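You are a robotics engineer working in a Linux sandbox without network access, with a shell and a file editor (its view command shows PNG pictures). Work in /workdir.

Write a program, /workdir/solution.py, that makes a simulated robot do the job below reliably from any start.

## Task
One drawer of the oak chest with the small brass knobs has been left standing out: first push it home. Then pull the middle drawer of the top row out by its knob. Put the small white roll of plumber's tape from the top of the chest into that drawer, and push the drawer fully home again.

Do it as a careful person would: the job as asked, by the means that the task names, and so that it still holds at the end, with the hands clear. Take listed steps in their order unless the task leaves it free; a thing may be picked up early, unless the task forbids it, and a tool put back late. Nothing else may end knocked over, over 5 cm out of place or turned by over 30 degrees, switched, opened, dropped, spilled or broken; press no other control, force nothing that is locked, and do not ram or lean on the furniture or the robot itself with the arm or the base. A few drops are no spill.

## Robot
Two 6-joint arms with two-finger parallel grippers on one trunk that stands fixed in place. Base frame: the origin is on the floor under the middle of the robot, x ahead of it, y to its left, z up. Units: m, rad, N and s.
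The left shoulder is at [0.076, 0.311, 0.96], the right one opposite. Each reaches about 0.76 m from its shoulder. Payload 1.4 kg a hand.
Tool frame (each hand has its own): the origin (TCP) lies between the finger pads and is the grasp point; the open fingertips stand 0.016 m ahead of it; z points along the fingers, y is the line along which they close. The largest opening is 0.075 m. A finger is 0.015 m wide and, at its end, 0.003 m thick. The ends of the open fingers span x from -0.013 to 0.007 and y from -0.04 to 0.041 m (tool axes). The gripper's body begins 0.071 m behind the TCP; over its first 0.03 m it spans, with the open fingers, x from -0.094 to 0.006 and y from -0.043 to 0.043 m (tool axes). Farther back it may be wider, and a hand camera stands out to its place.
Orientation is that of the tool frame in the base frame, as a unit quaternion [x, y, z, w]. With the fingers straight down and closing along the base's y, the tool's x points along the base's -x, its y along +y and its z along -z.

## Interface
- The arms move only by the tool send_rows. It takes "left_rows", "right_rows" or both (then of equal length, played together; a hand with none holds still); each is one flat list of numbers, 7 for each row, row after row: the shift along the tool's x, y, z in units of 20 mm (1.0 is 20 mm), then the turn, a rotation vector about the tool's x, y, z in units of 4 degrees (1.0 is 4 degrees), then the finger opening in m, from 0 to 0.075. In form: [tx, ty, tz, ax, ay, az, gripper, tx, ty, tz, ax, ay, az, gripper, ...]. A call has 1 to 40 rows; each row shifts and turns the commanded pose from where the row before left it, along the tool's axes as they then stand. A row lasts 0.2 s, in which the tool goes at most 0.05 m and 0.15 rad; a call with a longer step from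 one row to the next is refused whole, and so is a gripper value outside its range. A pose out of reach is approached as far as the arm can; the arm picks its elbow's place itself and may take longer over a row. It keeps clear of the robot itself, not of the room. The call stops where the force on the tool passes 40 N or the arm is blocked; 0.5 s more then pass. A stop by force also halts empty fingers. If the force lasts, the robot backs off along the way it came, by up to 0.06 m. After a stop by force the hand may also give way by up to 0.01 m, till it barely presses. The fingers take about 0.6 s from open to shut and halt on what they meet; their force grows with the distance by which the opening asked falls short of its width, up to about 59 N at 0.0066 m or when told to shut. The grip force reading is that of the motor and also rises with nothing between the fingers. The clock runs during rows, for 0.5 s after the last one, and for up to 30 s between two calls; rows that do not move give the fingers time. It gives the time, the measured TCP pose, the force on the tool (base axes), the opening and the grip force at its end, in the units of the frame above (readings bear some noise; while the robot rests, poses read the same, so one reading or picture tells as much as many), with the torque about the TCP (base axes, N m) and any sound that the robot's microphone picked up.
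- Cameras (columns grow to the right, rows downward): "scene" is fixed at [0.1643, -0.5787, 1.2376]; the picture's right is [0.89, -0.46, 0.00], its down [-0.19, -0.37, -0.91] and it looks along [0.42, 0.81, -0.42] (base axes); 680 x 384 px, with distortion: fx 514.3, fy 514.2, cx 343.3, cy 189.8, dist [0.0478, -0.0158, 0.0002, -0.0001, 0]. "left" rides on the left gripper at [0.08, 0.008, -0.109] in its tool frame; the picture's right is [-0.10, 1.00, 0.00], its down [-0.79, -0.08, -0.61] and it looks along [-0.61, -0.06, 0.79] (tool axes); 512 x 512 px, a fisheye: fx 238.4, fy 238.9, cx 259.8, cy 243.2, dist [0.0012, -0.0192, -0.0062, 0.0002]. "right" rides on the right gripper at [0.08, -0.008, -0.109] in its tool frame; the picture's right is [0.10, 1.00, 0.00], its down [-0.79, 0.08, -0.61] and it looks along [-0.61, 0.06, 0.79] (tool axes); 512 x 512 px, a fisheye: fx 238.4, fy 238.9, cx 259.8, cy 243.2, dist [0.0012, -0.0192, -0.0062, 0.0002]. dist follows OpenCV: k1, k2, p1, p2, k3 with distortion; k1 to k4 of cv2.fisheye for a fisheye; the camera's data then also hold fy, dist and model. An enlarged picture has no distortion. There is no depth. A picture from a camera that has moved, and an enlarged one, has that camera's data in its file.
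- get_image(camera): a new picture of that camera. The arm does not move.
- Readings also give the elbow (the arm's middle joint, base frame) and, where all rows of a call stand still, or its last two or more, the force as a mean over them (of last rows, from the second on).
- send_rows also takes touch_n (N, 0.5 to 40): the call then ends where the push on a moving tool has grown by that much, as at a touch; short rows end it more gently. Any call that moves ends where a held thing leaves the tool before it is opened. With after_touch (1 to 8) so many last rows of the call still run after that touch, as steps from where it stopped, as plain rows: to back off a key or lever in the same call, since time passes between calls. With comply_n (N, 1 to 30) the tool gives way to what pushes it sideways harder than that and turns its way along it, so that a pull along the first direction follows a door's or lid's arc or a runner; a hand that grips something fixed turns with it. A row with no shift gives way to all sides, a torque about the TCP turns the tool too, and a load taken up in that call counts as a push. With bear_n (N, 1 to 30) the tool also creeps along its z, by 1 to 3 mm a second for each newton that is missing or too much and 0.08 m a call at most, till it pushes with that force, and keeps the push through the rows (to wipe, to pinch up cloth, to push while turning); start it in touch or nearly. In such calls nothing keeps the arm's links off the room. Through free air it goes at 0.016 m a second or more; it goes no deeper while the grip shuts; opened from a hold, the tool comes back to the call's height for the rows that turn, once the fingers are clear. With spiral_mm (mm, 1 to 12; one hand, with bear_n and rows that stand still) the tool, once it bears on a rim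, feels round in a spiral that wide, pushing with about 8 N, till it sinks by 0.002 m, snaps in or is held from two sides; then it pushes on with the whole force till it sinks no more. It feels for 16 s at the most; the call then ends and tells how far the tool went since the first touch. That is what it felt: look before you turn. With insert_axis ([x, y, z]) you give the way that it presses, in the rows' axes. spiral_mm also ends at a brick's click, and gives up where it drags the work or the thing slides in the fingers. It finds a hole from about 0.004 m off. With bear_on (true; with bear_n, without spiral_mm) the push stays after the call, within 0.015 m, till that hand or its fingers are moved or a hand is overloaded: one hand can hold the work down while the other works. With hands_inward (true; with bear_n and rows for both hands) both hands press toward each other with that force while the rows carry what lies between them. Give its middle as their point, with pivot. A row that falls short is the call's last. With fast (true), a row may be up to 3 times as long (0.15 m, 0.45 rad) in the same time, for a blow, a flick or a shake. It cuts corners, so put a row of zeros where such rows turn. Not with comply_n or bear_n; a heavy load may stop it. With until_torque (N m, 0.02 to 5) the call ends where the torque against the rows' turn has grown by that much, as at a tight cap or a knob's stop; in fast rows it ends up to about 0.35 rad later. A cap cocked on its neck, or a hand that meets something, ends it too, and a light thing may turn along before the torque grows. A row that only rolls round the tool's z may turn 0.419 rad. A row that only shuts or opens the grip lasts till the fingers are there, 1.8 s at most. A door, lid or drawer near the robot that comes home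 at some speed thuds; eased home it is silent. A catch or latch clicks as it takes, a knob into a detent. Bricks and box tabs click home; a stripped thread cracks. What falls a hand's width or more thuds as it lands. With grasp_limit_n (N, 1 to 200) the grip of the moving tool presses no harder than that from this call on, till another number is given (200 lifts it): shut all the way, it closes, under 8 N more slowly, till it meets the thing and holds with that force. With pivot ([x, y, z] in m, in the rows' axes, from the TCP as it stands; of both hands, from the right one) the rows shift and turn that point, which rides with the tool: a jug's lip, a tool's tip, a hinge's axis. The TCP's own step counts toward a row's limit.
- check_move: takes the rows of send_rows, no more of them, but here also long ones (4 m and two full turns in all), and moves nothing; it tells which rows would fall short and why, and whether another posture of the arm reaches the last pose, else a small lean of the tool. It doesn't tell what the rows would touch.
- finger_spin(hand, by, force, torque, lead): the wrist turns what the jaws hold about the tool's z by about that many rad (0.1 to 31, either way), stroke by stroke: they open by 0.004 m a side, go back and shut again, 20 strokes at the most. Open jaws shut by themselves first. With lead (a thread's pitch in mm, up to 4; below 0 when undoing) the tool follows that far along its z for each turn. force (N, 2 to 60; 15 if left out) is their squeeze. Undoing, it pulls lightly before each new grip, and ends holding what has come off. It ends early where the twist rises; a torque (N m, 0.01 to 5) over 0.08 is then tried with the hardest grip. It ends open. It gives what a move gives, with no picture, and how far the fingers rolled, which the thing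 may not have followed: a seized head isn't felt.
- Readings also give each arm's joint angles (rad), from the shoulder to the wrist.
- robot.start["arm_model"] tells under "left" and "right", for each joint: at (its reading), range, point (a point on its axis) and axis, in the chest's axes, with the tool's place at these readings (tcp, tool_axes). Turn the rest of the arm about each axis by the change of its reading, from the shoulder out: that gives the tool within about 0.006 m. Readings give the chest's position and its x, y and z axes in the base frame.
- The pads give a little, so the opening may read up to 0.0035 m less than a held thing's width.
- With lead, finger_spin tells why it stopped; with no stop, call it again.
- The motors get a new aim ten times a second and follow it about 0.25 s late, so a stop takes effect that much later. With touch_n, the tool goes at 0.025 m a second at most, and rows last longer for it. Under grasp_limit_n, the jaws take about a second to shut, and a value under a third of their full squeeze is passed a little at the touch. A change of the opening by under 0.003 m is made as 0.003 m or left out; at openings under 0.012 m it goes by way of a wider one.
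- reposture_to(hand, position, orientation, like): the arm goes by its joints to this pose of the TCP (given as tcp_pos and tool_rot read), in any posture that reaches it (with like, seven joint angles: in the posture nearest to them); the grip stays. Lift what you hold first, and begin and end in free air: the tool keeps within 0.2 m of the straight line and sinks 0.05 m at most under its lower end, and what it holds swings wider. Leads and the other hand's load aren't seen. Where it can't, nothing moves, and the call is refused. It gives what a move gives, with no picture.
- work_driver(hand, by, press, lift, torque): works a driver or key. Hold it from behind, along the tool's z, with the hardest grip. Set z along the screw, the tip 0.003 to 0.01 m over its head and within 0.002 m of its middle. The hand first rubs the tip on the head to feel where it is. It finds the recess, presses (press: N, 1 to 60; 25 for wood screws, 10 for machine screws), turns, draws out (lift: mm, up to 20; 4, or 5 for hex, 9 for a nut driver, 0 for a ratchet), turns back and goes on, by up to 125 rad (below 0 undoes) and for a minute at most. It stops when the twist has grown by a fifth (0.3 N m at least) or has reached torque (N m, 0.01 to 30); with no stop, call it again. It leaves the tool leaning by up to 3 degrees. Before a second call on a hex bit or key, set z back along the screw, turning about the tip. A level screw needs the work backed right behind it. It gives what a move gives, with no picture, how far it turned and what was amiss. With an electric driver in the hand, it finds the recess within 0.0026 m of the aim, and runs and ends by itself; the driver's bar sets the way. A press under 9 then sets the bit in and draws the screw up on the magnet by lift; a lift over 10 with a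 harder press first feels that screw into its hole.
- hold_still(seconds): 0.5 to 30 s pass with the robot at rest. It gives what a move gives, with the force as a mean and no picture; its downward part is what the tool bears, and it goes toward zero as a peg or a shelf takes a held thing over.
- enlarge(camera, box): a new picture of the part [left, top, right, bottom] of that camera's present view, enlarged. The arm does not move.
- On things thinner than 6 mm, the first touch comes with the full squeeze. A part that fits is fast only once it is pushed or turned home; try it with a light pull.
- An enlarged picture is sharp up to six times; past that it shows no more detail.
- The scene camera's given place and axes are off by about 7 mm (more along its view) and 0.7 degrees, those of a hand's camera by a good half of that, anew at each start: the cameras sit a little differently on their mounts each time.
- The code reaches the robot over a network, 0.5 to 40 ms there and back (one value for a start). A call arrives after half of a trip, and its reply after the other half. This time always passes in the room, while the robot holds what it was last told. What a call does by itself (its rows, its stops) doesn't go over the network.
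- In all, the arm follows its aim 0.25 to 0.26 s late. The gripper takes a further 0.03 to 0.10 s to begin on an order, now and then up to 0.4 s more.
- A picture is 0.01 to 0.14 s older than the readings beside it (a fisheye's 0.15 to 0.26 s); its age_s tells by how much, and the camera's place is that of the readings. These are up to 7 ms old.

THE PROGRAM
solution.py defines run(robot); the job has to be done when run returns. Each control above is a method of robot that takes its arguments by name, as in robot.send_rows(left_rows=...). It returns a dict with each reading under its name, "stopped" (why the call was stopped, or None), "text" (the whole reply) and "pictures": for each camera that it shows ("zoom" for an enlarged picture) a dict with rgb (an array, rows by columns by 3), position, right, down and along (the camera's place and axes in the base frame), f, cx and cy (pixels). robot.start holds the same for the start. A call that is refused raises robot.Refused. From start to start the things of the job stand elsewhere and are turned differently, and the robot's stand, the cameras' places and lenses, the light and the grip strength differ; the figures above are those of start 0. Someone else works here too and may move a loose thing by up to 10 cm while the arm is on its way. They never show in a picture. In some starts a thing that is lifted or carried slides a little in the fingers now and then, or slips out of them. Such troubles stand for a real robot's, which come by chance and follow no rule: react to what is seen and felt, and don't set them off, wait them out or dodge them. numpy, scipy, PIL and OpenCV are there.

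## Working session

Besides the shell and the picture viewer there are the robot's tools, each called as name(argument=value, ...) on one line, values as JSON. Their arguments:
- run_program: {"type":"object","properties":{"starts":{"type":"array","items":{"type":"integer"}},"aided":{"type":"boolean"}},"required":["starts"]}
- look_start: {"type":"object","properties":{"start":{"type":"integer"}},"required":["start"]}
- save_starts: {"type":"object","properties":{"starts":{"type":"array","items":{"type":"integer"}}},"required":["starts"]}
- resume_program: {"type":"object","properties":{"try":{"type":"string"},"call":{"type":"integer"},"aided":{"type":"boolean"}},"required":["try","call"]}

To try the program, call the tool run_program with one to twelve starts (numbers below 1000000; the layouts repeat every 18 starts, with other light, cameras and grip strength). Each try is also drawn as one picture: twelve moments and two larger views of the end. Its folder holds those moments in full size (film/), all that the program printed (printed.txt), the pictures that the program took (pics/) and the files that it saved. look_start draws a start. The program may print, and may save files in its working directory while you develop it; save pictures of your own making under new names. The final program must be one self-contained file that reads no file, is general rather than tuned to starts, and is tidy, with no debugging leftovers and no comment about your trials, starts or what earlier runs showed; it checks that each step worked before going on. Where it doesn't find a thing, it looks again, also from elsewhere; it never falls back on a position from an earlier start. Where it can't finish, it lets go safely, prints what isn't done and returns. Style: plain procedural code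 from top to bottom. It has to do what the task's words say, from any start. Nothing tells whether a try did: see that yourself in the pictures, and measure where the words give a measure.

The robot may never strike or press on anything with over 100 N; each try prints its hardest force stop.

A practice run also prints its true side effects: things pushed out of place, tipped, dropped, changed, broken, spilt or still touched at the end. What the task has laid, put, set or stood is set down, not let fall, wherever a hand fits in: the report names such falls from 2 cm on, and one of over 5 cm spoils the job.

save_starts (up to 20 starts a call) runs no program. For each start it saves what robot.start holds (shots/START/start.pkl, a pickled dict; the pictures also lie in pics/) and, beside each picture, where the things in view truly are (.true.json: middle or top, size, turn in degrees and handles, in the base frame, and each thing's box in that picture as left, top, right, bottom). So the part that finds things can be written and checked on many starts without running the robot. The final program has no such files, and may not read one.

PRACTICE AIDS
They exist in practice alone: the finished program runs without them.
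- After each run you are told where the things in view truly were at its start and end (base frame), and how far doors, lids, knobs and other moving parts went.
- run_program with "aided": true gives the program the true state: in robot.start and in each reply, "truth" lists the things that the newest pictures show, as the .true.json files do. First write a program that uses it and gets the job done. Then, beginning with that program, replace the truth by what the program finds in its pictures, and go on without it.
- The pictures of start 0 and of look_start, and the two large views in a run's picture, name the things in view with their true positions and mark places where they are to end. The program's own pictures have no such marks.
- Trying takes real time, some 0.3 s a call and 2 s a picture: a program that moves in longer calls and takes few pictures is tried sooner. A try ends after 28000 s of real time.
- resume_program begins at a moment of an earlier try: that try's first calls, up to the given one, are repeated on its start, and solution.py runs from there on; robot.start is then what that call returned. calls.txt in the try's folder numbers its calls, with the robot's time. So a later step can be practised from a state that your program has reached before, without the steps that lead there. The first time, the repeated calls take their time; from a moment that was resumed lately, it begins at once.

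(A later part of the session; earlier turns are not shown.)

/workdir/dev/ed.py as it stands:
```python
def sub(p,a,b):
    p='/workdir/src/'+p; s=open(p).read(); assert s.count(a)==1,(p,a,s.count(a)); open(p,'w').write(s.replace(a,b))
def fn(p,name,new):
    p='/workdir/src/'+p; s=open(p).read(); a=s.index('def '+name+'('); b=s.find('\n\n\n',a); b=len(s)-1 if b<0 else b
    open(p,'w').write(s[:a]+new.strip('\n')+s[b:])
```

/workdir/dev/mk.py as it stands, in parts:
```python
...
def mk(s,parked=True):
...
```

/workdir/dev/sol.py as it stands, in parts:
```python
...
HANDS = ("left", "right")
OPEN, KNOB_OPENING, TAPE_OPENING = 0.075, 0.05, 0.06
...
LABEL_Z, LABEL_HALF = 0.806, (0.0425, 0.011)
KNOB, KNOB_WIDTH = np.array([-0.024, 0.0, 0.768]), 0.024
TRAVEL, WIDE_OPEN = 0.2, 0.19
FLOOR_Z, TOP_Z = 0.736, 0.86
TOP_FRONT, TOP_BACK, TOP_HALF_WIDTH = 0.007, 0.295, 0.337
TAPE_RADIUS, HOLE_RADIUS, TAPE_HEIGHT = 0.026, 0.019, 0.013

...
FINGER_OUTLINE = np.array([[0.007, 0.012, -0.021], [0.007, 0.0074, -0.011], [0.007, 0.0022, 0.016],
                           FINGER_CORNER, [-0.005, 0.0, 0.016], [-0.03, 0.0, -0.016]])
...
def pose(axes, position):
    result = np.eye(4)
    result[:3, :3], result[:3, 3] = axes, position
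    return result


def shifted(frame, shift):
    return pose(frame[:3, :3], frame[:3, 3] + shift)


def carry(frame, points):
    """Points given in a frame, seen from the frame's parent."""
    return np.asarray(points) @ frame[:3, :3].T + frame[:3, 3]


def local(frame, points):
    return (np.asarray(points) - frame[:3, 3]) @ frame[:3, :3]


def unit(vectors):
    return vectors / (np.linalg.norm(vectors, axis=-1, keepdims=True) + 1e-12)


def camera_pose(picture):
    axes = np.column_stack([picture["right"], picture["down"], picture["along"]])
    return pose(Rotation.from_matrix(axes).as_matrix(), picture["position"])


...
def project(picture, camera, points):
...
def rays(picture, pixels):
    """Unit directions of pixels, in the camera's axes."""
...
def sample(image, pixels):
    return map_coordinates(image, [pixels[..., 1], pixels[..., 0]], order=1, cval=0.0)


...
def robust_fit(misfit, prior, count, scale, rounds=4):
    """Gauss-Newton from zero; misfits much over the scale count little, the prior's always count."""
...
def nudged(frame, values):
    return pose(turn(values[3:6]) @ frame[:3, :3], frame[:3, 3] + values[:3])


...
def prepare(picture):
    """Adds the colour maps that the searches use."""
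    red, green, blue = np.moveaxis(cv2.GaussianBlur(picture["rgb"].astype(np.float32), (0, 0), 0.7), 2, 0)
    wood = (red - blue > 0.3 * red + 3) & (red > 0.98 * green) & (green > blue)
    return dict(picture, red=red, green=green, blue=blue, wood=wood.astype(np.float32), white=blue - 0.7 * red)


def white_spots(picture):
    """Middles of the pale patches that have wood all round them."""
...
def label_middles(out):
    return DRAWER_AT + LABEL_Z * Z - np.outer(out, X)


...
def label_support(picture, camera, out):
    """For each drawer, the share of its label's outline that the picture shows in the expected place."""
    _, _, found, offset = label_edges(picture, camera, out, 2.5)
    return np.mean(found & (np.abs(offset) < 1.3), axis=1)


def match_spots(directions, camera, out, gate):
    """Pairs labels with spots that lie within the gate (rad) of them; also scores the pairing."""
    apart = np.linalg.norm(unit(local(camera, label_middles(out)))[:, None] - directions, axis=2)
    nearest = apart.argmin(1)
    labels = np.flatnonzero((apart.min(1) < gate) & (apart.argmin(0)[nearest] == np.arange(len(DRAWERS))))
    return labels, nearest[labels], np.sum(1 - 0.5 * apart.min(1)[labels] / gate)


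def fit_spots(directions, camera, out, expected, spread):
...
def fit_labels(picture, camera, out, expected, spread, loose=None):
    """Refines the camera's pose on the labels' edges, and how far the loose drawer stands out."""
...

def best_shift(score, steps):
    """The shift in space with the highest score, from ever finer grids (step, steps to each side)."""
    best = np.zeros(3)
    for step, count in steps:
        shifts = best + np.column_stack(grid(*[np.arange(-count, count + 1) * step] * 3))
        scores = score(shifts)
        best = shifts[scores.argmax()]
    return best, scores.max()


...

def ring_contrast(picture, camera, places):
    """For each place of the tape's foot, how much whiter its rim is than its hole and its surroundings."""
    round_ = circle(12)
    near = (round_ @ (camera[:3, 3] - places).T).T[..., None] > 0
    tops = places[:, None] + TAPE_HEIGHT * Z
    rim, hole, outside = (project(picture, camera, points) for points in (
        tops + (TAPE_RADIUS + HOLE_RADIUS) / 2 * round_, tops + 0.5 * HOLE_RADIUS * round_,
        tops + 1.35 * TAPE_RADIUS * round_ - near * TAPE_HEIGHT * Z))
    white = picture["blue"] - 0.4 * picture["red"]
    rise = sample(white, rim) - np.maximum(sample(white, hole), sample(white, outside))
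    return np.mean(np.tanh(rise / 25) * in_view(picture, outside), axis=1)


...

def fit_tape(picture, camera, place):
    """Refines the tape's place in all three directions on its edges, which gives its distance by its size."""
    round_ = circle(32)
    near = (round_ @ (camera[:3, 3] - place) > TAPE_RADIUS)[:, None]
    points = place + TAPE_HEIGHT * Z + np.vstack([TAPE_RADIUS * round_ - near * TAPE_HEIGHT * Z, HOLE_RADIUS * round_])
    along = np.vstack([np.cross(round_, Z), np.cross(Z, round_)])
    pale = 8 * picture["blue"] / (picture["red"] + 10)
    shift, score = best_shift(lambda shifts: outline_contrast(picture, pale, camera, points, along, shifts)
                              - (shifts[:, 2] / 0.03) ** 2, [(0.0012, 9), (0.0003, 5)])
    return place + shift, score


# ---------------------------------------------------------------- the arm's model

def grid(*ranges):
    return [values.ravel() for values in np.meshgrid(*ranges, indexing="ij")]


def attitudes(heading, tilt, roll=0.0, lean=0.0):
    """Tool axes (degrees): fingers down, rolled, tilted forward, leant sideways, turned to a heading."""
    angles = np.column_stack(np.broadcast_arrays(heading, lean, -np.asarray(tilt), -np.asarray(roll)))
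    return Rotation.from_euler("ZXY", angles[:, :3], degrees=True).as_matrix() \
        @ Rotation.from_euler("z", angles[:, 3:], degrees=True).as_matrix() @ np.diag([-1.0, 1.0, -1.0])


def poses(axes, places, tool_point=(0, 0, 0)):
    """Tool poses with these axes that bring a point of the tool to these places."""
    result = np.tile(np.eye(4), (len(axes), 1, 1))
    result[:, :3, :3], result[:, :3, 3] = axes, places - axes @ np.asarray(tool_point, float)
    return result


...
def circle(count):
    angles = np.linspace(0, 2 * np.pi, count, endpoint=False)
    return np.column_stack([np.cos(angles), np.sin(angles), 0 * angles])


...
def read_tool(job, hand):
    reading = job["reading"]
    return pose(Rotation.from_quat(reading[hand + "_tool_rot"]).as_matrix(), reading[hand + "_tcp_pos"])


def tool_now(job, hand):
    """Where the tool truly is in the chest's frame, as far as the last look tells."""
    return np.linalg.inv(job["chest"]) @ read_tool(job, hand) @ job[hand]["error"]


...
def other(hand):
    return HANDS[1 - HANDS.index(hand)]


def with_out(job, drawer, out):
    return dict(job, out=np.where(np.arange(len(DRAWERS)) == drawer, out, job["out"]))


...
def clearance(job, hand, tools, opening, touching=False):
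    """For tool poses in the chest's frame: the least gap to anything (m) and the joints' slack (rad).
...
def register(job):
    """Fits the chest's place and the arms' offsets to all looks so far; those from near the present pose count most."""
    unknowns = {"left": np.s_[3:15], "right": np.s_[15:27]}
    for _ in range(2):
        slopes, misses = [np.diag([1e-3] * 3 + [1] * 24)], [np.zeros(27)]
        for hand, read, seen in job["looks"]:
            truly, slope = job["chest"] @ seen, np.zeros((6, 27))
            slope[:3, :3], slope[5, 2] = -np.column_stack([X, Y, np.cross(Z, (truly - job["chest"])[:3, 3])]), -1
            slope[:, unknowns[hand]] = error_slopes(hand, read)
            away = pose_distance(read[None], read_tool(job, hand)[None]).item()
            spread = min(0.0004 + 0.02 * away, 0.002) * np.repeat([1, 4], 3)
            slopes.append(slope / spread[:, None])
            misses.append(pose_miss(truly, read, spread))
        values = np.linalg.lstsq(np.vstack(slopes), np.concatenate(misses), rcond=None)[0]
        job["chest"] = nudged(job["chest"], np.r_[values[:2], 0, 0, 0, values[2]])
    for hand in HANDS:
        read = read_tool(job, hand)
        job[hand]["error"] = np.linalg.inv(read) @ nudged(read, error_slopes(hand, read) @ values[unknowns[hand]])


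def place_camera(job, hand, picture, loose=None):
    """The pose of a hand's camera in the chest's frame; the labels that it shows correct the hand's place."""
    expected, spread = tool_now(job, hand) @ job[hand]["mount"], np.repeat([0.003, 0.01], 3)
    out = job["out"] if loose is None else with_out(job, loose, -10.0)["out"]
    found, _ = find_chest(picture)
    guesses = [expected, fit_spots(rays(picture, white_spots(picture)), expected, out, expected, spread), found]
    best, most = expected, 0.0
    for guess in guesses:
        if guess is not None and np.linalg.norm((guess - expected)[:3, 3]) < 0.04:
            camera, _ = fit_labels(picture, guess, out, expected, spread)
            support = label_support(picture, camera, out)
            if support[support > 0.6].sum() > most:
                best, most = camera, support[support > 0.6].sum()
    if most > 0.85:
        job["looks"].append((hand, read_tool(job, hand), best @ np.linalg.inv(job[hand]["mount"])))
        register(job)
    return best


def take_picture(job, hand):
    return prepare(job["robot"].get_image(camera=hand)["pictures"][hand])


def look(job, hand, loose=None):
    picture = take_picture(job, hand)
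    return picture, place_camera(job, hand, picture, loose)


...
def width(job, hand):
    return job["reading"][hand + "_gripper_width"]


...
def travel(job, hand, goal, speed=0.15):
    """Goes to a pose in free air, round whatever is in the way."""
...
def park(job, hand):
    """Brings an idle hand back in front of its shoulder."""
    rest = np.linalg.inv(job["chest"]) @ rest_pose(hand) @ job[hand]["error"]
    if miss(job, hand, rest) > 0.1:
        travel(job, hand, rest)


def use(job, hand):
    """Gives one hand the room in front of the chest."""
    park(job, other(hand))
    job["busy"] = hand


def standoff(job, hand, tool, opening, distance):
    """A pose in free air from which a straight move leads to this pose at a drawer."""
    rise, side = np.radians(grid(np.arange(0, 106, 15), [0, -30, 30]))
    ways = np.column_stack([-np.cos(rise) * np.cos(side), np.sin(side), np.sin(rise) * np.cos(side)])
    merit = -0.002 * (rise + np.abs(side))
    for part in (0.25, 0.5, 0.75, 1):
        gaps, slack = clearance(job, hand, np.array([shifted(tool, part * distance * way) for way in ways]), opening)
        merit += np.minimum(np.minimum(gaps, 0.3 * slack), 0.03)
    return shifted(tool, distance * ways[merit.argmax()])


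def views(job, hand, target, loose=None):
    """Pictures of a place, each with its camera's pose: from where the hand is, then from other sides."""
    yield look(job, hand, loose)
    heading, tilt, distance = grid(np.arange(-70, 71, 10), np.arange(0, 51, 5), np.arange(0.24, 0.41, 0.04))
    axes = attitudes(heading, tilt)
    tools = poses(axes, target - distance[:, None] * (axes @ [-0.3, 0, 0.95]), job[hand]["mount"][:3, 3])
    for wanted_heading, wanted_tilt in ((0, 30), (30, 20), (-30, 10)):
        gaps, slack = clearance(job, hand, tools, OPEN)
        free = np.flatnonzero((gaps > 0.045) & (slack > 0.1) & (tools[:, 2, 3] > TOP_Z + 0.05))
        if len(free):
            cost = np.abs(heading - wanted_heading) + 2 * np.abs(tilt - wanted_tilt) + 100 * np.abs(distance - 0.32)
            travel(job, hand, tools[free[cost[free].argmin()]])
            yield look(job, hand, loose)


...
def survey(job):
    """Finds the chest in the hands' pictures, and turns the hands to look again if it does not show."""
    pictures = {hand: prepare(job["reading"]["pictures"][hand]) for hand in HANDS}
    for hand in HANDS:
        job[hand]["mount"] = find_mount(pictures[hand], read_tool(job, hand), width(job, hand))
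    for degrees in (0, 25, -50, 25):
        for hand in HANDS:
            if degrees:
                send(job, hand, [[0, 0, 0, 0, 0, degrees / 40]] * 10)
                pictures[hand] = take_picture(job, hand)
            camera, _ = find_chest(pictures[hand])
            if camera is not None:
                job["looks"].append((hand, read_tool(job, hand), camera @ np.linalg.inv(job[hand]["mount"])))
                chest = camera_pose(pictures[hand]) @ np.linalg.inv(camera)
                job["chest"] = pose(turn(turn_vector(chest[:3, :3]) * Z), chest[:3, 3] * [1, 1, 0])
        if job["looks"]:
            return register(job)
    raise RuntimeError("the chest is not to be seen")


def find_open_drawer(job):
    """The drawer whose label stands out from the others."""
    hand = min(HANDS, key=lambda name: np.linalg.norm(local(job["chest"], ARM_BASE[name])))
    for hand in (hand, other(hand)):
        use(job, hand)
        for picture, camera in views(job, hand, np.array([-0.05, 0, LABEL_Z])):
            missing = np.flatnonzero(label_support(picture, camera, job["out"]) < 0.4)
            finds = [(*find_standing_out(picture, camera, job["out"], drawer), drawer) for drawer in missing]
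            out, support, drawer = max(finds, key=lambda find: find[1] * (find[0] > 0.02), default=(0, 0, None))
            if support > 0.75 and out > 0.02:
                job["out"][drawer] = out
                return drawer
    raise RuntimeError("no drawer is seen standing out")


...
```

```bash
cd /workdir && cp -r src src_v15 && cd dev && python - <<'P'
from ed import *
# empty pictures
fn('c_chest.py','match_spots','''
def match_spots(directions, camera, out, gate):
    """Pairs labels with spots that lie within the gate (rad) of them; also scores the pairing."""
    apart = np.linalg.norm(unit(local(camera, label_middles(out)))[:, None] - directions, axis=2)
    nearest = np.minimum(apart.min(0, initial=gate), apart.min(1, initial=gate)[:, None])
    labels, spots = np.nonzero(apart == nearest)
    return labels, spots, np.sum(1 - 0.5 * apart[labels, spots] / gate)
''')
sub('a_head.py','TAPE_RADIUS, HOLE_RADIUS, TAPE_HEIGHT = 0.026, 0.019, 0.013','TAPE_RADIUS, HOLE_RADIUS, TAPE_HEIGHT = 0.0258, 0.0197, 0.013')
s=open('/workdir/src/d_things.py').read()
a=s.index('def best_shift'); b=s.index('def ring_contrast')
s=s[:a]+'''def outline_normals(picture, camera, points, along):
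    tangents = unit(project(picture, camera, points + 1e-4 * along) - project(picture, camera, points))
    return tangents[:, ::-1] * [-1, 1]


def find_mount(picture, tool, opening):
    """The camera's true pose in the tool's frame, from the outline of the dark fingers, and how clearly that shows."""
    camera = np.linalg.inv(tool) @ camera_pose(picture)
    points, along = [], []
    for side in (1, -1):
        corners = (FINGER_OUTLINE + opening / 2 * Y) * [1, side, 1]
        for a, b, count in zip(corners[:-1], corners[1:], (3, 7, 2, 4, 7)):
            points += list(np.linspace(a, b, count + 2)[1:-1])
            along += [side * unit(b - a)] * count
    normals = outline_normals(picture, camera, np.array(points), np.array(along))
    for step, count in ((0.0012, 12), (0.0003, 6)):
        shifts = np.column_stack(grid(*[np.arange(-count, count + 1) * step] * 3))
        pixels = project(picture, camera, points - shifts[:, None])
        rise = sample(picture["red"], pixels + normals) - sample(picture["red"], pixels - normals)
        scores = np.tanh(rise / 40).mean(1)
        camera = shifted(camera, shifts[scores.argmax()])
    return camera, scores.max()


'''+s[b:]
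open('/workdir/src/d_things.py','w').write(s)
fn('d_things.py','fit_tape','''
def fit_tape(picture, camera, place):
    """Refines the tape's place on its edges, which gives its distance by its size, and tells how well they fit."""
    round_ = circle(48)
    foot = round_[round_ @ (camera[:3, 3] - place) > 2 * TAPE_RADIUS]
    outline = np.vstack([TAPE_RADIUS * round_ + TAPE_HEIGHT * Z, HOLE_RADIUS * round_ + TAPE_HEIGHT * Z,
                         TAPE_RADIUS * foot])
    wider_hole, along = np.vstack([0 * round_, round_, 0 * foot]), np.cross(np.vstack([round_, -round_, foot]), Z)
    pale = picture["blue"] / (picture["red"] + 10)
    tape, millimetre = pose(np.eye(3), place), 0.001 * picture["f"] / np.linalg.norm(place - camera[:3, 3])
    for reach in (4, 4, 3, 2, 1.5):
        normals = outline_normals(picture, camera, carry(tape, outline), along)
        across = project(picture, camera, carry(tape, outline))[:, None] \\
            + millimetre * np.linspace(-reach, reach, 41)[:, None] * normals[:, None]
        rise = sample(pale, across + millimetre / 2 * normals[:, None]) \\
            - sample(pale, across - millimetre / 2 * normals[:, None])
        edges, found = across[np.arange(len(outline)), rise.argmax(1)], rise.max(1) > 0.05

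        def misfit(v):
            pixels = project(picture, camera, carry(nudged(tape, v), outline + v[6] * wider_hole))
            return np.sum((pixels - edges) * normals, 1)[found] / millimetre

        values = robust_fit(misfit, lambda v: v / [0.02, 0.02, 0.02, 0.1, 0.1, 0.001, 0.001], 7, 0.1 * reach + 0.1)
        score = np.sum(np.abs(misfit(values)) < 0.6) / len(outline)
        tape = nudged(tape, values)
    return tape[:3, 3], score
''')
sub('f_move.py','''        for hand, read, seen in job["looks"]:
            truly, slope = job["chest"] @ seen, np.zeros((6, 27))''','''        for hand, read, camera in job["looks"]:
            truly, slope = job["chest"] @ camera @ np.linalg.inv(job[hand]["mount"]), np.zeros((6, 27))''')
fn('f_move.py','place_camera','''
def place_camera(job, hand, picture, loose=None):
    """The pose of a hand's camera in the chest's frame; the labels that it shows correct the hand's place.

    A pose far from the expected one needs several labels more to speak for it."""
    expected, directions = tool_now(job, hand) @ job[hand]["mount"], rays(picture, white_spots(picture))
    out = job["out"] if loose is None else with_out(job, loose, -10.0)["out"]
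    near, far = np.repeat([0.003, 0.01], 3), np.repeat([0.015, 0.08], 3)
    turned = max((nudged(expected, values) for values in zip(*grid(0, 0, 0, *[np.arange(-0.18, 0.19, 0.03)] * 3))),
                 key=lambda camera: match_spots(directions, camera, out, 0.05)[2])
    trials = [(expected, near, 0), (fit_spots(directions, expected, out, expected, near), near, 0),
              (fit_spots(directions, turned, out, expected, far), far, 2.5)]
    best, most = expected, 0.0
    for guess, spread, doubt in trials:
        camera, _ = fit_labels(picture, guess, out, expected, spread)
        support = label_support(picture, camera, out)
        score = support[support > 0.6].sum() - doubt
        if score > most and np.linalg.norm((camera - expected)[:3, 3]) < 0.05:
            best, most = camera, score
    if most > 0.85:
        job["looks"].append((hand, read_tool(job, hand), best))
        register(job)
    return best
''')
fn('f_move.py','take_picture','''
def check_mount(job, hand, picture):
    """Takes the camera's pose on the hand from the picture that shows the open fingers most clearly."""
    if job[hand]["mount_score"] < 0.85 and width(job, hand) > OPEN - 0.005:
        mount, score = find_mount(picture, read_tool(job, hand), width(job, hand))
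        if score > job[hand]["mount_score"]:
            job[hand].update(mount=mount, mount_score=score)


def take_picture(job, hand):
    picture = prepare(job["robot"].get_image(camera=hand)["pictures"][hand])
    check_mount(job, hand, picture)
    return picture
''')
# use() moves below views()
s=open('/workdir/src/f_move.py').read()
a=s.index('def use('); b=s.index('def standoff'); s=s[:a]+s[b:]
a=s.index('def views(')
s=s[:a]+'''def new_views(job, hand, target, loose=None):
    """Pictures of a place from several sides, each with its camera's pose."""
    heading, tilt, distance = grid(np.arange(-70, 71, 10), np.arange(0, 51, 5), np.arange(0.24, 0.41, 0.04))
    axes = attitudes(heading, tilt)
    tools = poses(axes, target - distance[:, None] * (axes @ [-0.3, 0, 0.95]), job[hand]["mount"][:3, 3])
    for wanted_heading, wanted_tilt in ((0, 30), (30, 20), (-30, 10)):
        gaps, slack = clearance(job, hand, tools, OPEN)
        free = np.flatnonzero((gaps > 0.045) & (slack > 0.1) & (tools[:, 2, 3] > TOP_Z + 0.05))
        if len(free):
            cost = np.abs(heading - wanted_heading) + 2 * np.abs(tilt - wanted_tilt) + 100 * np.abs(distance - 0.32)
            travel(job, hand, tools[free[cost[free].argmin()]])
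            yield look(job, hand, loose)


def views(job, hand, target, loose=None):
    """Pictures of a place: from where the hand is, then from other sides."""
    yield look(job, hand, loose)
    yield from new_views(job, hand, target, loose)


def use(job, hand):
    """Gives one hand the room in front of the chest. On taking over, it finds its own place there by the labels."""
    if job["busy"] == hand:
        return
    park(job, other(hand))
    job["busy"] = hand
    for picture, camera in new_views(job, hand, BEFORE_LABELS):
        if np.sum(label_support(picture, camera, job["out"]) > 0.6) >= 4:
            return
    raise RuntimeError(f"the {hand} hand's camera does not show the drawers")
'''
open('/workdir/src/f_move.py','w').write(s)
sub('a_head.py','KNOB, KNOB_WIDTH =','BEFORE_LABELS = np.array([-0.1, 0.0, LABEL_Z])\nKNOB, KNOB_WIDTH =')
sub('g_drawers.py','views(job, hand, np.array([-0.05, 0, LABEL_Z]))','views(job, hand, BEFORE_LABELS)')
sub('g_drawers.py','''        job[hand]["mount"] = find_mount(pictures[hand], read_tool(job, hand), width(job, hand))''','''        job[hand]["mount"], job[hand]["mount_score"] = find_mount(pictures[hand], read_tool(job, hand), width(job, hand))''')
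sub('g_drawers.py','camera @ np.linalg.inv(job[hand]["mount"])))','camera))')
P
cd /workdir && sh dev/build.sh && cd dev && cat > t28.py <<'P'
# label view poses for both hands in each layout
from mk import *
import sol
np.set_printoptions(precision=0,suppress=True,linewidth=250)
def desc(T): return '%s h%.0f t%.0f'%(1000*T[:3,3],np.degrees(np.arctan2(-T[0,1],T[1,1])),np.degrees(np.arccos(-T[2,2])))
seen=set()
for s in range(18):
    job,tape=mk(s); key=tuple(job['chest'].round(2).ravel())
    if key in seen: continue
    seen.add(key); job['out'][1]=0.19 if s!=1 else 0.14
    for h in HANDS:
        job[h]['mount']=pose(np.eye(3),[0.08,0,-0.109]); got=[]; job['busy']=h
        sol.travel=lambda j,h,T: got.append(desc(T)); sol.look=lambda *a: None
        list(new_views(job,h,BEFORE_LABELS)); print(s,h,got)
P
python t28.py
```

```text
0 left ['[-211.    0.  967.] h-0 t30', '[-211.    0.  967.] h-0 t30', '[-184.   48.  976.] h-30 t25']
0 right ['[-211.    0.  967.] h-0 t30', '[-171.  -41.  984.] h30 t20', '[-208.   62.  957.] h-30 t35']
1 left ['[-211.    0.  967.] h-0 t30', '[-133.   -6.  921.] h10 t20', '[-157.   33.  990.] h-30 t15']
1 right ['[-211.    0.  967.] h-0 t30', '[-171.  -41.  984.] h30 t20', '[-143.   25.  995.] h-30 t10']
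2 left ['[-211.    0.  967.] h-0 t30', '[-197.    0.  976.] h-0 t25', '[-171.   41.  984.] h-30 t20']
2 right ['[-211.    0.  967.] h-0 t30', '[-171.  -41.  984.] h30 t20', '[-129.   17.  921.] h-30 t20']
3 left ['[-211.    0.  967.] h-0 t30', '[-171.  -41.  984.] h30 t20', '[-127.   16.  960.] h-30 t10']
3 right ['[-162. -108.  957.] h60 t35', '[-162. -108.  957.] h60 t35', '[-162. -108.  957.] h60 t35']
5 left ['[-211.    0.  967.] h-0 t30', '[-140.  -15.  917.] h20 t25', '[-157.   33.  990.] h-30 t15']
5 right ['[-211.    0.  967.] h-0 t30', '[-171.  -41.  984.] h30 t20', '[-111.    6.  925.] h-30 t10']
7 left ['[-211.    0.  967.] h-0 t30', '[-171.  -41.  984.] h30 t20', '[-143.   25.  995.] h-30 t10']
7 right ['[-317.  -38.  969.] h10 t45', '[-277. -102.  988.] h30 t40', '[-317.  -38.  969.] h10 t45']
10 left ['[-211.    0.  967.] h-0 t30', '[-131.  -11.  921.] h20 t20', '[-111.    6.  925.] h-30 t10']
10 right ['[-211.    0.  967.] h-0 t30', '[-171.  -41.  984.] h30 t20', '[-127.   16.  960.] h-30 t10']
12 left ['[-211.    0.  967.] h-0 t30', '[-166.  -24.  947.] h20 t25', '[-171.   41.  984.] h-30 t20']
12 right ['[-211.    0.  967.] h-0 t30', '[-171.  -41.  984.] h30 t20', '[-166.   24.  947.] h-20 t25']
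```

```bash
cd /workdir; wc -l src/*.py dev/sol.py; cat src/a_head.py src/b_geom.py src/c_chest.py
```

```text
    65 src/a_head.py
   103 src/b_geom.py
   161 src/c_chest.py
    88 src/d_things.py
   226 src/e_plan.py
   204 src/f_move.py
   167 src/g_drawers.py
   221 src/h_tape.py
  1235 dev/sol.py
  2470 total
"""Shut the open drawer of the oak chest, then put the roll of tape away in the middle top drawer.

The hands' cameras place each hand against the grid of drawer labels. Every reach is chosen among
many hand poses by how well a model of the arm clears a model of the chest and of the robot.
"""
import itertools

import cv2
import numpy as np
from scipy.ndimage import map_coordinates
from scipy.sparse.csgraph import dijkstra
from scipy.spatial.transform import Rotation

X, Y, Z = np.eye(3)
HANDS = ("left", "right")
OPEN, KNOB_OPENING, TAPE_OPENING = 0.075, 0.05, 0.06
TAPE_GRIP = 25
HOVER = 0.035

# The chest's frame: the origin is on the floor under the face of the middle column of drawers,
# x runs into the chest, y to the left as seen from the front, z up.
COLUMN_PITCH, ROW_PITCH = 0.217, 0.11
DRAWERS = [(row, column) for row in range(6) for column in (1, 0, -1)]
MIDDLE = DRAWERS.index((0, 0))
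DRAWER_AT = np.array([[0.0, column * COLUMN_PITCH, -row * ROW_PITCH] for row, column in DRAWERS])
LABEL_Z, LABEL_HALF = 0.806, (0.0425, 0.011)
BEFORE_LABELS = np.array([-0.1, 0.0, LABEL_Z])
KNOB, KNOB_WIDTH = np.array([-0.024, 0.0, 0.768]), 0.024
TRAVEL, WIDE_OPEN = 0.2, 0.19
FLOOR_Z, TOP_Z = 0.736, 0.86
TOP_FRONT, TOP_BACK, TOP_HALF_WIDTH = 0.007, 0.295, 0.337
TAPE_RADIUS, HOLE_RADIUS, TAPE_HEIGHT = 0.0258, 0.0197, 0.013

# Boxes, each as its lowest and highest corner.
FURNITURE = np.array([
    [[0.014, -0.33, 0.0], [0.3, 0.33, 0.725]],                          # the case under the top row
    [[0.014, 0.1, 0.725], [0.3, 0.33, 0.842]],                          # and beside the middle drawer
    [[0.014, -0.33, 0.725], [0.3, -0.1, 0.842]],
    [[-0.03, -0.33, 0.0], [0.014, 0.33, 0.6]],                          # the lower drawers' knobs
    [[TOP_FRONT, -TOP_HALF_WIDTH, 0.835], [0.3, TOP_HALF_WIDTH, TOP_Z]],
    [[TOP_BACK, -2.0, 0.0], [1.0, 2.0, 0.9]],                           # the bench behind it
    [[0.31, -0.45, 0.9], [0.4, 2.0, 1.03]]])                            # and its back board
DRAWER_FRONT = np.array([
    [[0.0, -0.105, 0.725], [0.016, 0.105, 0.832]],
    [[-0.03, -0.012, 0.756], [0.0, 0.012, 0.78]]])                      # the knob
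DRAWER_BODY = np.array([
    [[0.014, 0.094, 0.73], [0.26, 0.1, 0.818]],
    [[0.014, -0.1, 0.73], [0.26, -0.094, 0.818]],
    [[0.014, -0.1, 0.73], [0.02, 0.1, 0.818]],
    [[0.02, -0.1, 0.73], [0.06, 0.1, 0.767]]])                          # fittings that the front hides
STAND = np.array([                                                      # the robot's own, in its base frame
    [[-0.1, -0.445, 0.0], [0.177, 0.445, 0.855]],
    [[-0.065, -0.025, 0.86], [-0.015, 0.025, 1.9]]])

ARM_BASE = {"left": np.array([0.06, 0.3, 0.96]), "right": np.array([0.06, -0.3, 0.96])}
SHOULDER_OFFSET, UPPER_ARM, FOREARM, FOREARM_BEND, WRIST_LINK = 0.02, 0.264, 0.2523, 0.24, 0.0736
WRIST_IN_TOOL = np.array([-0.044, 0.0, -0.1665])
FRICTION_LAG = np.array([0.0035, 0.003, 0.0075, 0.006, 0.0055, 0.005])   # rad, for each joint
FRICTION_LAG_BY_REACH = np.array([0, 0.018, 0, 0, 0, 0])
FINGER_PAD = np.array([-0.004, 0.0, 0.0])
FINGERTIP = np.array([0.0, 0.0, 0.016])
FINGER_CORNER = np.array([0.007, 0.0, 0.016])                           # the lowest point of a tilted hand
FINGER_FRONT = np.array([-0.006, 0.0, 0.016])                          # and its foremost
FINGER_OUTLINE = np.array([[0.007, 0.012, -0.021], [0.007, 0.0074, -0.011], [0.007, 0.0022, 0.016],
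                           FINGER_CORNER, [-0.005, 0.0, 0.016], [-0.03, 0.0, -0.016]])


# ---------------------------------------------------------------- geometry and cameras

def turn(vector):
    return cv2.Rodrigues(np.asarray(vector, float))[0]


def turn_vector(matrix):
    return Rotation.from_matrix(matrix).as_rotvec()


def pose(axes, position):
    result = np.eye(4)
    result[:3, :3], result[:3, 3] = axes, position
    return result


def shifted(frame, shift):
    return pose(frame[:3, :3], frame[:3, 3] + shift)


def carry(frame, points):
    """Points given in a frame, seen from the frame's parent."""
    return np.asarray(points) @ frame[:3, :3].T + frame[:3, 3]


def local(frame, points):
    return (np.asarray(points) - frame[:3, 3]) @ frame[:3, :3]


def unit(vectors):
    return vectors / (np.linalg.norm(vectors, axis=-1, keepdims=True) + 1e-12)


def camera_pose(picture):
    axes = np.column_stack([picture["right"], picture["down"], picture["along"]])
    return pose(Rotation.from_matrix(axes).as_matrix(), picture["position"])


def lens_factor(picture, square):
    """Radial distortion, as a function of the squared angle (fisheye) or squared radius."""
    model, k = picture.get("model"), picture.get("dist")
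    if model == "fisheye":
        return 1 + square * (k[0] + square * (k[1] + square * (k[2] + square * k[3])))
    if k is not None:
        square = np.minimum(square, 1.5)
        return 1 + square * (k[0] + square * (k[1] + square * k[4]))
    return np.ones_like(square)


def project(picture, camera, points):
    seen = local(camera, points)
    radius = np.hypot(seen[..., 0], seen[..., 1]) + 1e-12
    angle = np.minimum(np.arctan2(radius, seen[..., 2]), 1.5)
    spread = angle if picture.get("model") == "fisheye" else np.tan(angle)
    scale = spread * lens_factor(picture, spread ** 2) / radius
    focal = np.array([picture["f"], picture.get("fy", picture["f"])])
    return seen[..., :2] * scale[..., None] * focal + [picture["cx"], picture["cy"]]


def rays(picture, pixels):
    """Unit directions of pixels, in the camera's axes."""
    focal = np.array([picture["f"], picture.get("fy", picture["f"])])
    flat = (np.asarray(pixels, float) - [picture["cx"], picture["cy"]]) / focal
    spread = radius = np.linalg.norm(flat, axis=-1, keepdims=True)
    for _ in range(10):
        spread = radius / lens_factor(picture, np.minimum(spread ** 2, 2.2))
    angle = spread if picture.get("model") == "fisheye" else np.arctan(spread)
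    return np.concatenate([unit(flat) * np.sin(angle), np.cos(angle)], axis=-1)


def sample(image, pixels):
    return map_coordinates(image, [pixels[..., 1], pixels[..., 0]], order=1, cval=0.0)


def in_view(picture, pixels, margin=3):
    height, width = picture["rgb"].shape[:2]
    inside = np.all((pixels > margin) & (pixels < [width - 1 - margin, height - 1 - margin]), axis=-1)
    if picture.get("model") == "fisheye":
        inside &= np.linalg.norm(pixels - [picture["cx"], picture["cy"]], axis=-1) < width / 2 - 2 - margin
    return inside


def robust_fit(misfit, prior, count, scale, rounds=4):
    """Gauss-Newton from zero; misfits much over the scale count little, the prior's always count."""
    values = np.zeros(count)
    for _ in range(rounds):
        errors = misfit(values)
        weights = 1 / (scale * np.sqrt(1 + (errors / scale) ** 2))
        here = np.r_[errors * weights, prior(values)]
        slopes = np.column_stack([(np.r_[misfit(values + step) * weights, prior(values + step)] - here) / 1e-5
                                  for step in 1e-5 * np.eye(count)])
        values = values - np.linalg.lstsq(slopes, here, rcond=None)[0]
    return values


def nudged(frame, values):
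    return pose(turn(values[3:6]) @ frame[:3, :3], frame[:3, 3] + values[:3])


def pose_miss(frame, expected, spread):
    return np.r_[frame[:3, 3] - expected[:3, 3], turn_vector(frame[:3, :3] @ expected[:3, :3].T)] / spread


# ---------------------------------------------------------------- seeing the chest

def prepare(picture):
    """Adds the colour maps that the searches use."""
    red, green, blue = np.moveaxis(cv2.GaussianBlur(picture["rgb"].astype(np.float32), (0, 0), 0.7), 2, 0)
    wood = (red - blue > 0.3 * red + 3) & (red > 0.98 * green) & (green > blue)
    return dict(picture, red=red, green=green, blue=blue, wood=wood.astype(np.float32), white=blue - 0.7 * red)


def white_spots(picture):
    """Middles of the pale patches that have wood all round them."""
    wood, blue = picture["wood"], picture["blue"]
    nearby = cv2.GaussianBlur(wood, (0, 0), 8)
    wood_blue = cv2.GaussianBlur(blue * wood, (0, 0), 8) / (nearby + 1e-4)
    pale = ((blue > 1.5 * wood_blue + 12) & (nearby > 0.005)).astype(np.uint8)
    pale = cv2.morphologyEx(pale, cv2.MORPH_CLOSE, np.ones((3, 3), np.uint8))
    count, numbers, boxes, _ = cv2.connectedComponentsWithStats(pale)
    spots = []
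    for number in range(1, count):
        left, top, width, height, area = boxes[number]
        if not 12 <= area <= 12000:
            continue
        window = np.s_[max(top - 4, 0):top + height + 4, max(left - 4, 0):left + width + 4]
        patch = (numbers[window] == number).astype(np.uint8)
        cv2.fillConvexPoly(patch, cv2.convexHull(cv2.findNonZero(patch)), 1)
        rim = cv2.dilate(patch, np.ones((7, 7), np.uint8)) > cv2.dilate(patch, np.ones((3, 3), np.uint8))
        if rim.any() and wood[window][rim].mean() > 0.8:
            rows, columns = np.nonzero(patch)
            spots.append([columns.mean() + window[1].start, rows.mean() + window[0].start, len(rows)])
    spots.sort(key=lambda spot: -spot[2])
    return np.array(spots[:40]).reshape(-1, 3)[:, :2]


def label_middles(out):
    return DRAWER_AT + LABEL_Z * Z - np.outer(out, X)


def label_outline():
    """Points on a label's edge, from its middle, and the inward direction at each."""
    half_y, half_z = LABEL_HALF
    points = [[0, along * half_y, side * half_z] for side in (1, -1) for along in (-0.8, -0.4, 0.4, 0.8)]
    points += [[0, side * half_y, along * half_z] for side in (1, -1) for along in (-0.5, 0, 0.5)]
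    return np.array(points), np.array([-Z] * 4 + [Z] * 4 + [-Y] * 3 + [Y] * 3)


def find_edges(picture, camera, points, inward, along, reach):
    """Looks across each edge point for the step from wood to white: its pixel, normal and strength."""
    pixels = project(picture, camera, points)
    tangent = unit(project(picture, camera, points + 1e-4 * along) - pixels)
    normals = tangent[..., ::-1] * [1, -1]
    normals *= np.sign(np.sum(normals * (project(picture, camera, points + 1e-4 * inward) - pixels), -1))[..., None]
    steps = np.arange(-reach - 1.5, reach + 1.6, 0.5)
    profile = sample(picture["white"], pixels[..., None, :] + steps[:, None] * normals[..., None, :])
    rise = profile[..., 4:] - profile[..., :-4]
    best = rise[..., 1:-1].argmax(-1)[..., None] + 1
    before, peak, after = (np.take_along_axis(rise, best + k, -1)[..., 0] for k in (-1, 0, 1))
    offset = steps[2:-2][best[..., 0]] + 0.25 * np.clip((after - before) / (2 * peak - before - after + 1e-6), -1, 1)
    edges = pixels + offset[..., None] * normals
    good = in_view(picture, edges) & (peak >= before) & (peak >= after)
    good &= sample(picture["wood"], edges - 2.5 * normals) > 0.5
    good &= sample(picture["blue"], edges + 1.5 * normals) > sample(picture["blue"], edges - 2 * normals) + 10
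    return edges, normals, np.where(good, peak, 0.0)


def label_edges(picture, camera, out, reach):
    outline, inward = label_outline()
    points = label_middles(out)[:, None] + outline
    edges, normals, strength = find_edges(picture, camera, points, inward, np.cross(inward, X), reach)
    return edges, normals, strength > 8, np.sum((edges - project(picture, camera, points)) * normals, -1)


def label_support(picture, camera, out):
    """For each drawer, the share of its label's outline that the picture shows in the expected place."""
    _, _, found, offset = label_edges(picture, camera, out, 2.5)
    return np.mean(found & (np.abs(offset) < 1.3), axis=1)


def match_spots(directions, camera, out, gate):
    """Pairs labels with spots that lie within the gate (rad) of them; also scores the pairing."""
    apart = np.linalg.norm(unit(local(camera, label_middles(out)))[:, None] - directions, axis=2)
    nearest = np.minimum(apart.min(0, initial=gate), apart.min(1, initial=gate)[:, None])
    labels, spots = np.nonzero(apart == nearest)
    return labels, spots, np.sum(1 - 0.5 * apart[labels, spots] / gate)


def fit_spots(directions, camera, out, expected, spread):
    for gate in (0.04, 0.03, 0.02):
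        labels, spots, _ = match_spots(directions, camera, out, gate)
        middles = label_middles(out)[labels]
        camera = nudged(camera, robust_fit(
            lambda v: (unit(local(nudged(camera, v), middles)) - directions[spots]).ravel(),
            lambda v: pose_miss(nudged(camera, v), expected, spread), 6, 0.005, rounds=3))
    return camera


def fit_labels(picture, camera, out, expected, spread, loose=None):
    """Refines the camera's pose on the labels' edges, and how far the loose drawer stands out."""
    outline, _ = label_outline()
    sliding = np.arange(len(DRAWERS)) == loose
    for reach in (4, 2.5, 2.5):
        edges, normals, found, _ = label_edges(picture, camera, out, reach)
        found &= found.mean(1, keepdims=True) > 0.4

        def misfit(v):
            points = label_middles(out + v[6] * sliding)[:, None] + outline
            return np.sum((project(picture, nudged(camera, v), points[found]) - edges[found]) * normals[found], -1) + v[7]

        values = robust_fit(misfit, lambda v: np.r_[pose_miss(nudged(camera, v), expected, spread),
                                                    v[6] / 0.01, v[7] / 0.3], 8, 0.5)
        camera, out = nudged(camera, values), out + values[6] * sliding
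    return camera, out


def guess_cameras(directions, read):
    """Camera poses in the chest's frame, from three spots taken as neighbouring labels."""
    level = directions @ read[:3, :3].T
    usable = np.flatnonzero(directions[:, 2] > 0.3)
    flat = directions[:, :2] / directions[:, 2:]
    for a in usable:
        apart = np.linalg.norm(level - level[a], axis=1)
        sideways = level @ unit(np.cross(Z, level[a]))
        order = [i for i in usable[np.argsort(apart[usable])] if i != a]
        below = [i for i in order if level[i, 2] < level[a, 2] and abs(sideways[i]) < 0.35 * apart[i]][:2]
        beside = [i for i in order if abs(sideways[i]) > 0.08][:7]
        for b, c in itertools.product(below, beside):
            corners = np.array([0 * Z, -ROW_PITCH * Z, np.sign(sideways[c]) * COLUMN_PITCH * Y])
            _, turns, shifts = cv2.solveP3P(corners, flat[[a, b, c]], np.eye(3), None, cv2.SOLVEPNP_AP3P)
            for vector, shift in zip(turns, shifts):
                if not np.isfinite(vector).all() or not np.isfinite(shift).all():
                    continue
                camera = np.linalg.inv(pose(turn(vector), shift.ravel()))
                row = np.round((camera[2, 3] + LABEL_Z - read[2, 3]) / ROW_PITCH)
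                if 0 <= row <= 4 and camera[0, 3] < 0 and camera[2, :3] @ read[2, :3] > np.cos(0.2):
                    for column in (-1, 0, 1):
                        yield shifted(camera, [0, column * COLUMN_PITCH, LABEL_Z - row * ROW_PITCH])


def find_chest(picture):
    """The camera's pose in the chest's frame and its score, from a picture that shows all three columns."""
    read, shut = camera_pose(picture), np.zeros(len(DRAWERS))
    directions = rays(picture, white_spots(picture))
    guesses = sorted(guess_cameras(directions, read), key=lambda c: -match_spots(directions, c, shut, 0.03)[2])
    best, tried = (None, 0.0), []
    for camera in guesses[:60]:
        if len(tried) == 10 or any(np.linalg.norm(camera[:3, 3] - place) < 0.03 for place in tried):
            continue
        tried.append(camera[:3, 3])
        yaw = turn_vector(camera[:3, :3] @ read[:3, :3].T)[2]
        expected = pose(turn(yaw * Z) @ read[:3, :3], [camera[0, 3], camera[1, 3], read[2, 3]])
        spread = np.array([1, 1, 0.008, 0.05, 0.05, 1])
        camera = fit_spots(directions, camera, shut, expected, spread)
        camera, _ = fit_labels(picture, camera, shut, expected, spread)
        support = label_support(picture, camera, shut)
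        clear = (support > 0.55).reshape(6, 3)
        upright = abs(camera[2, 3] - read[2, 3]) < 0.035 and camera[2, :3] @ read[2, :3] > np.cos(0.17)
        score = support[support > 0.55].sum()
        if upright and clear.any(0).all() and clear.sum() >= 7 and score > best[1]:
            best = camera, score
    return best
```

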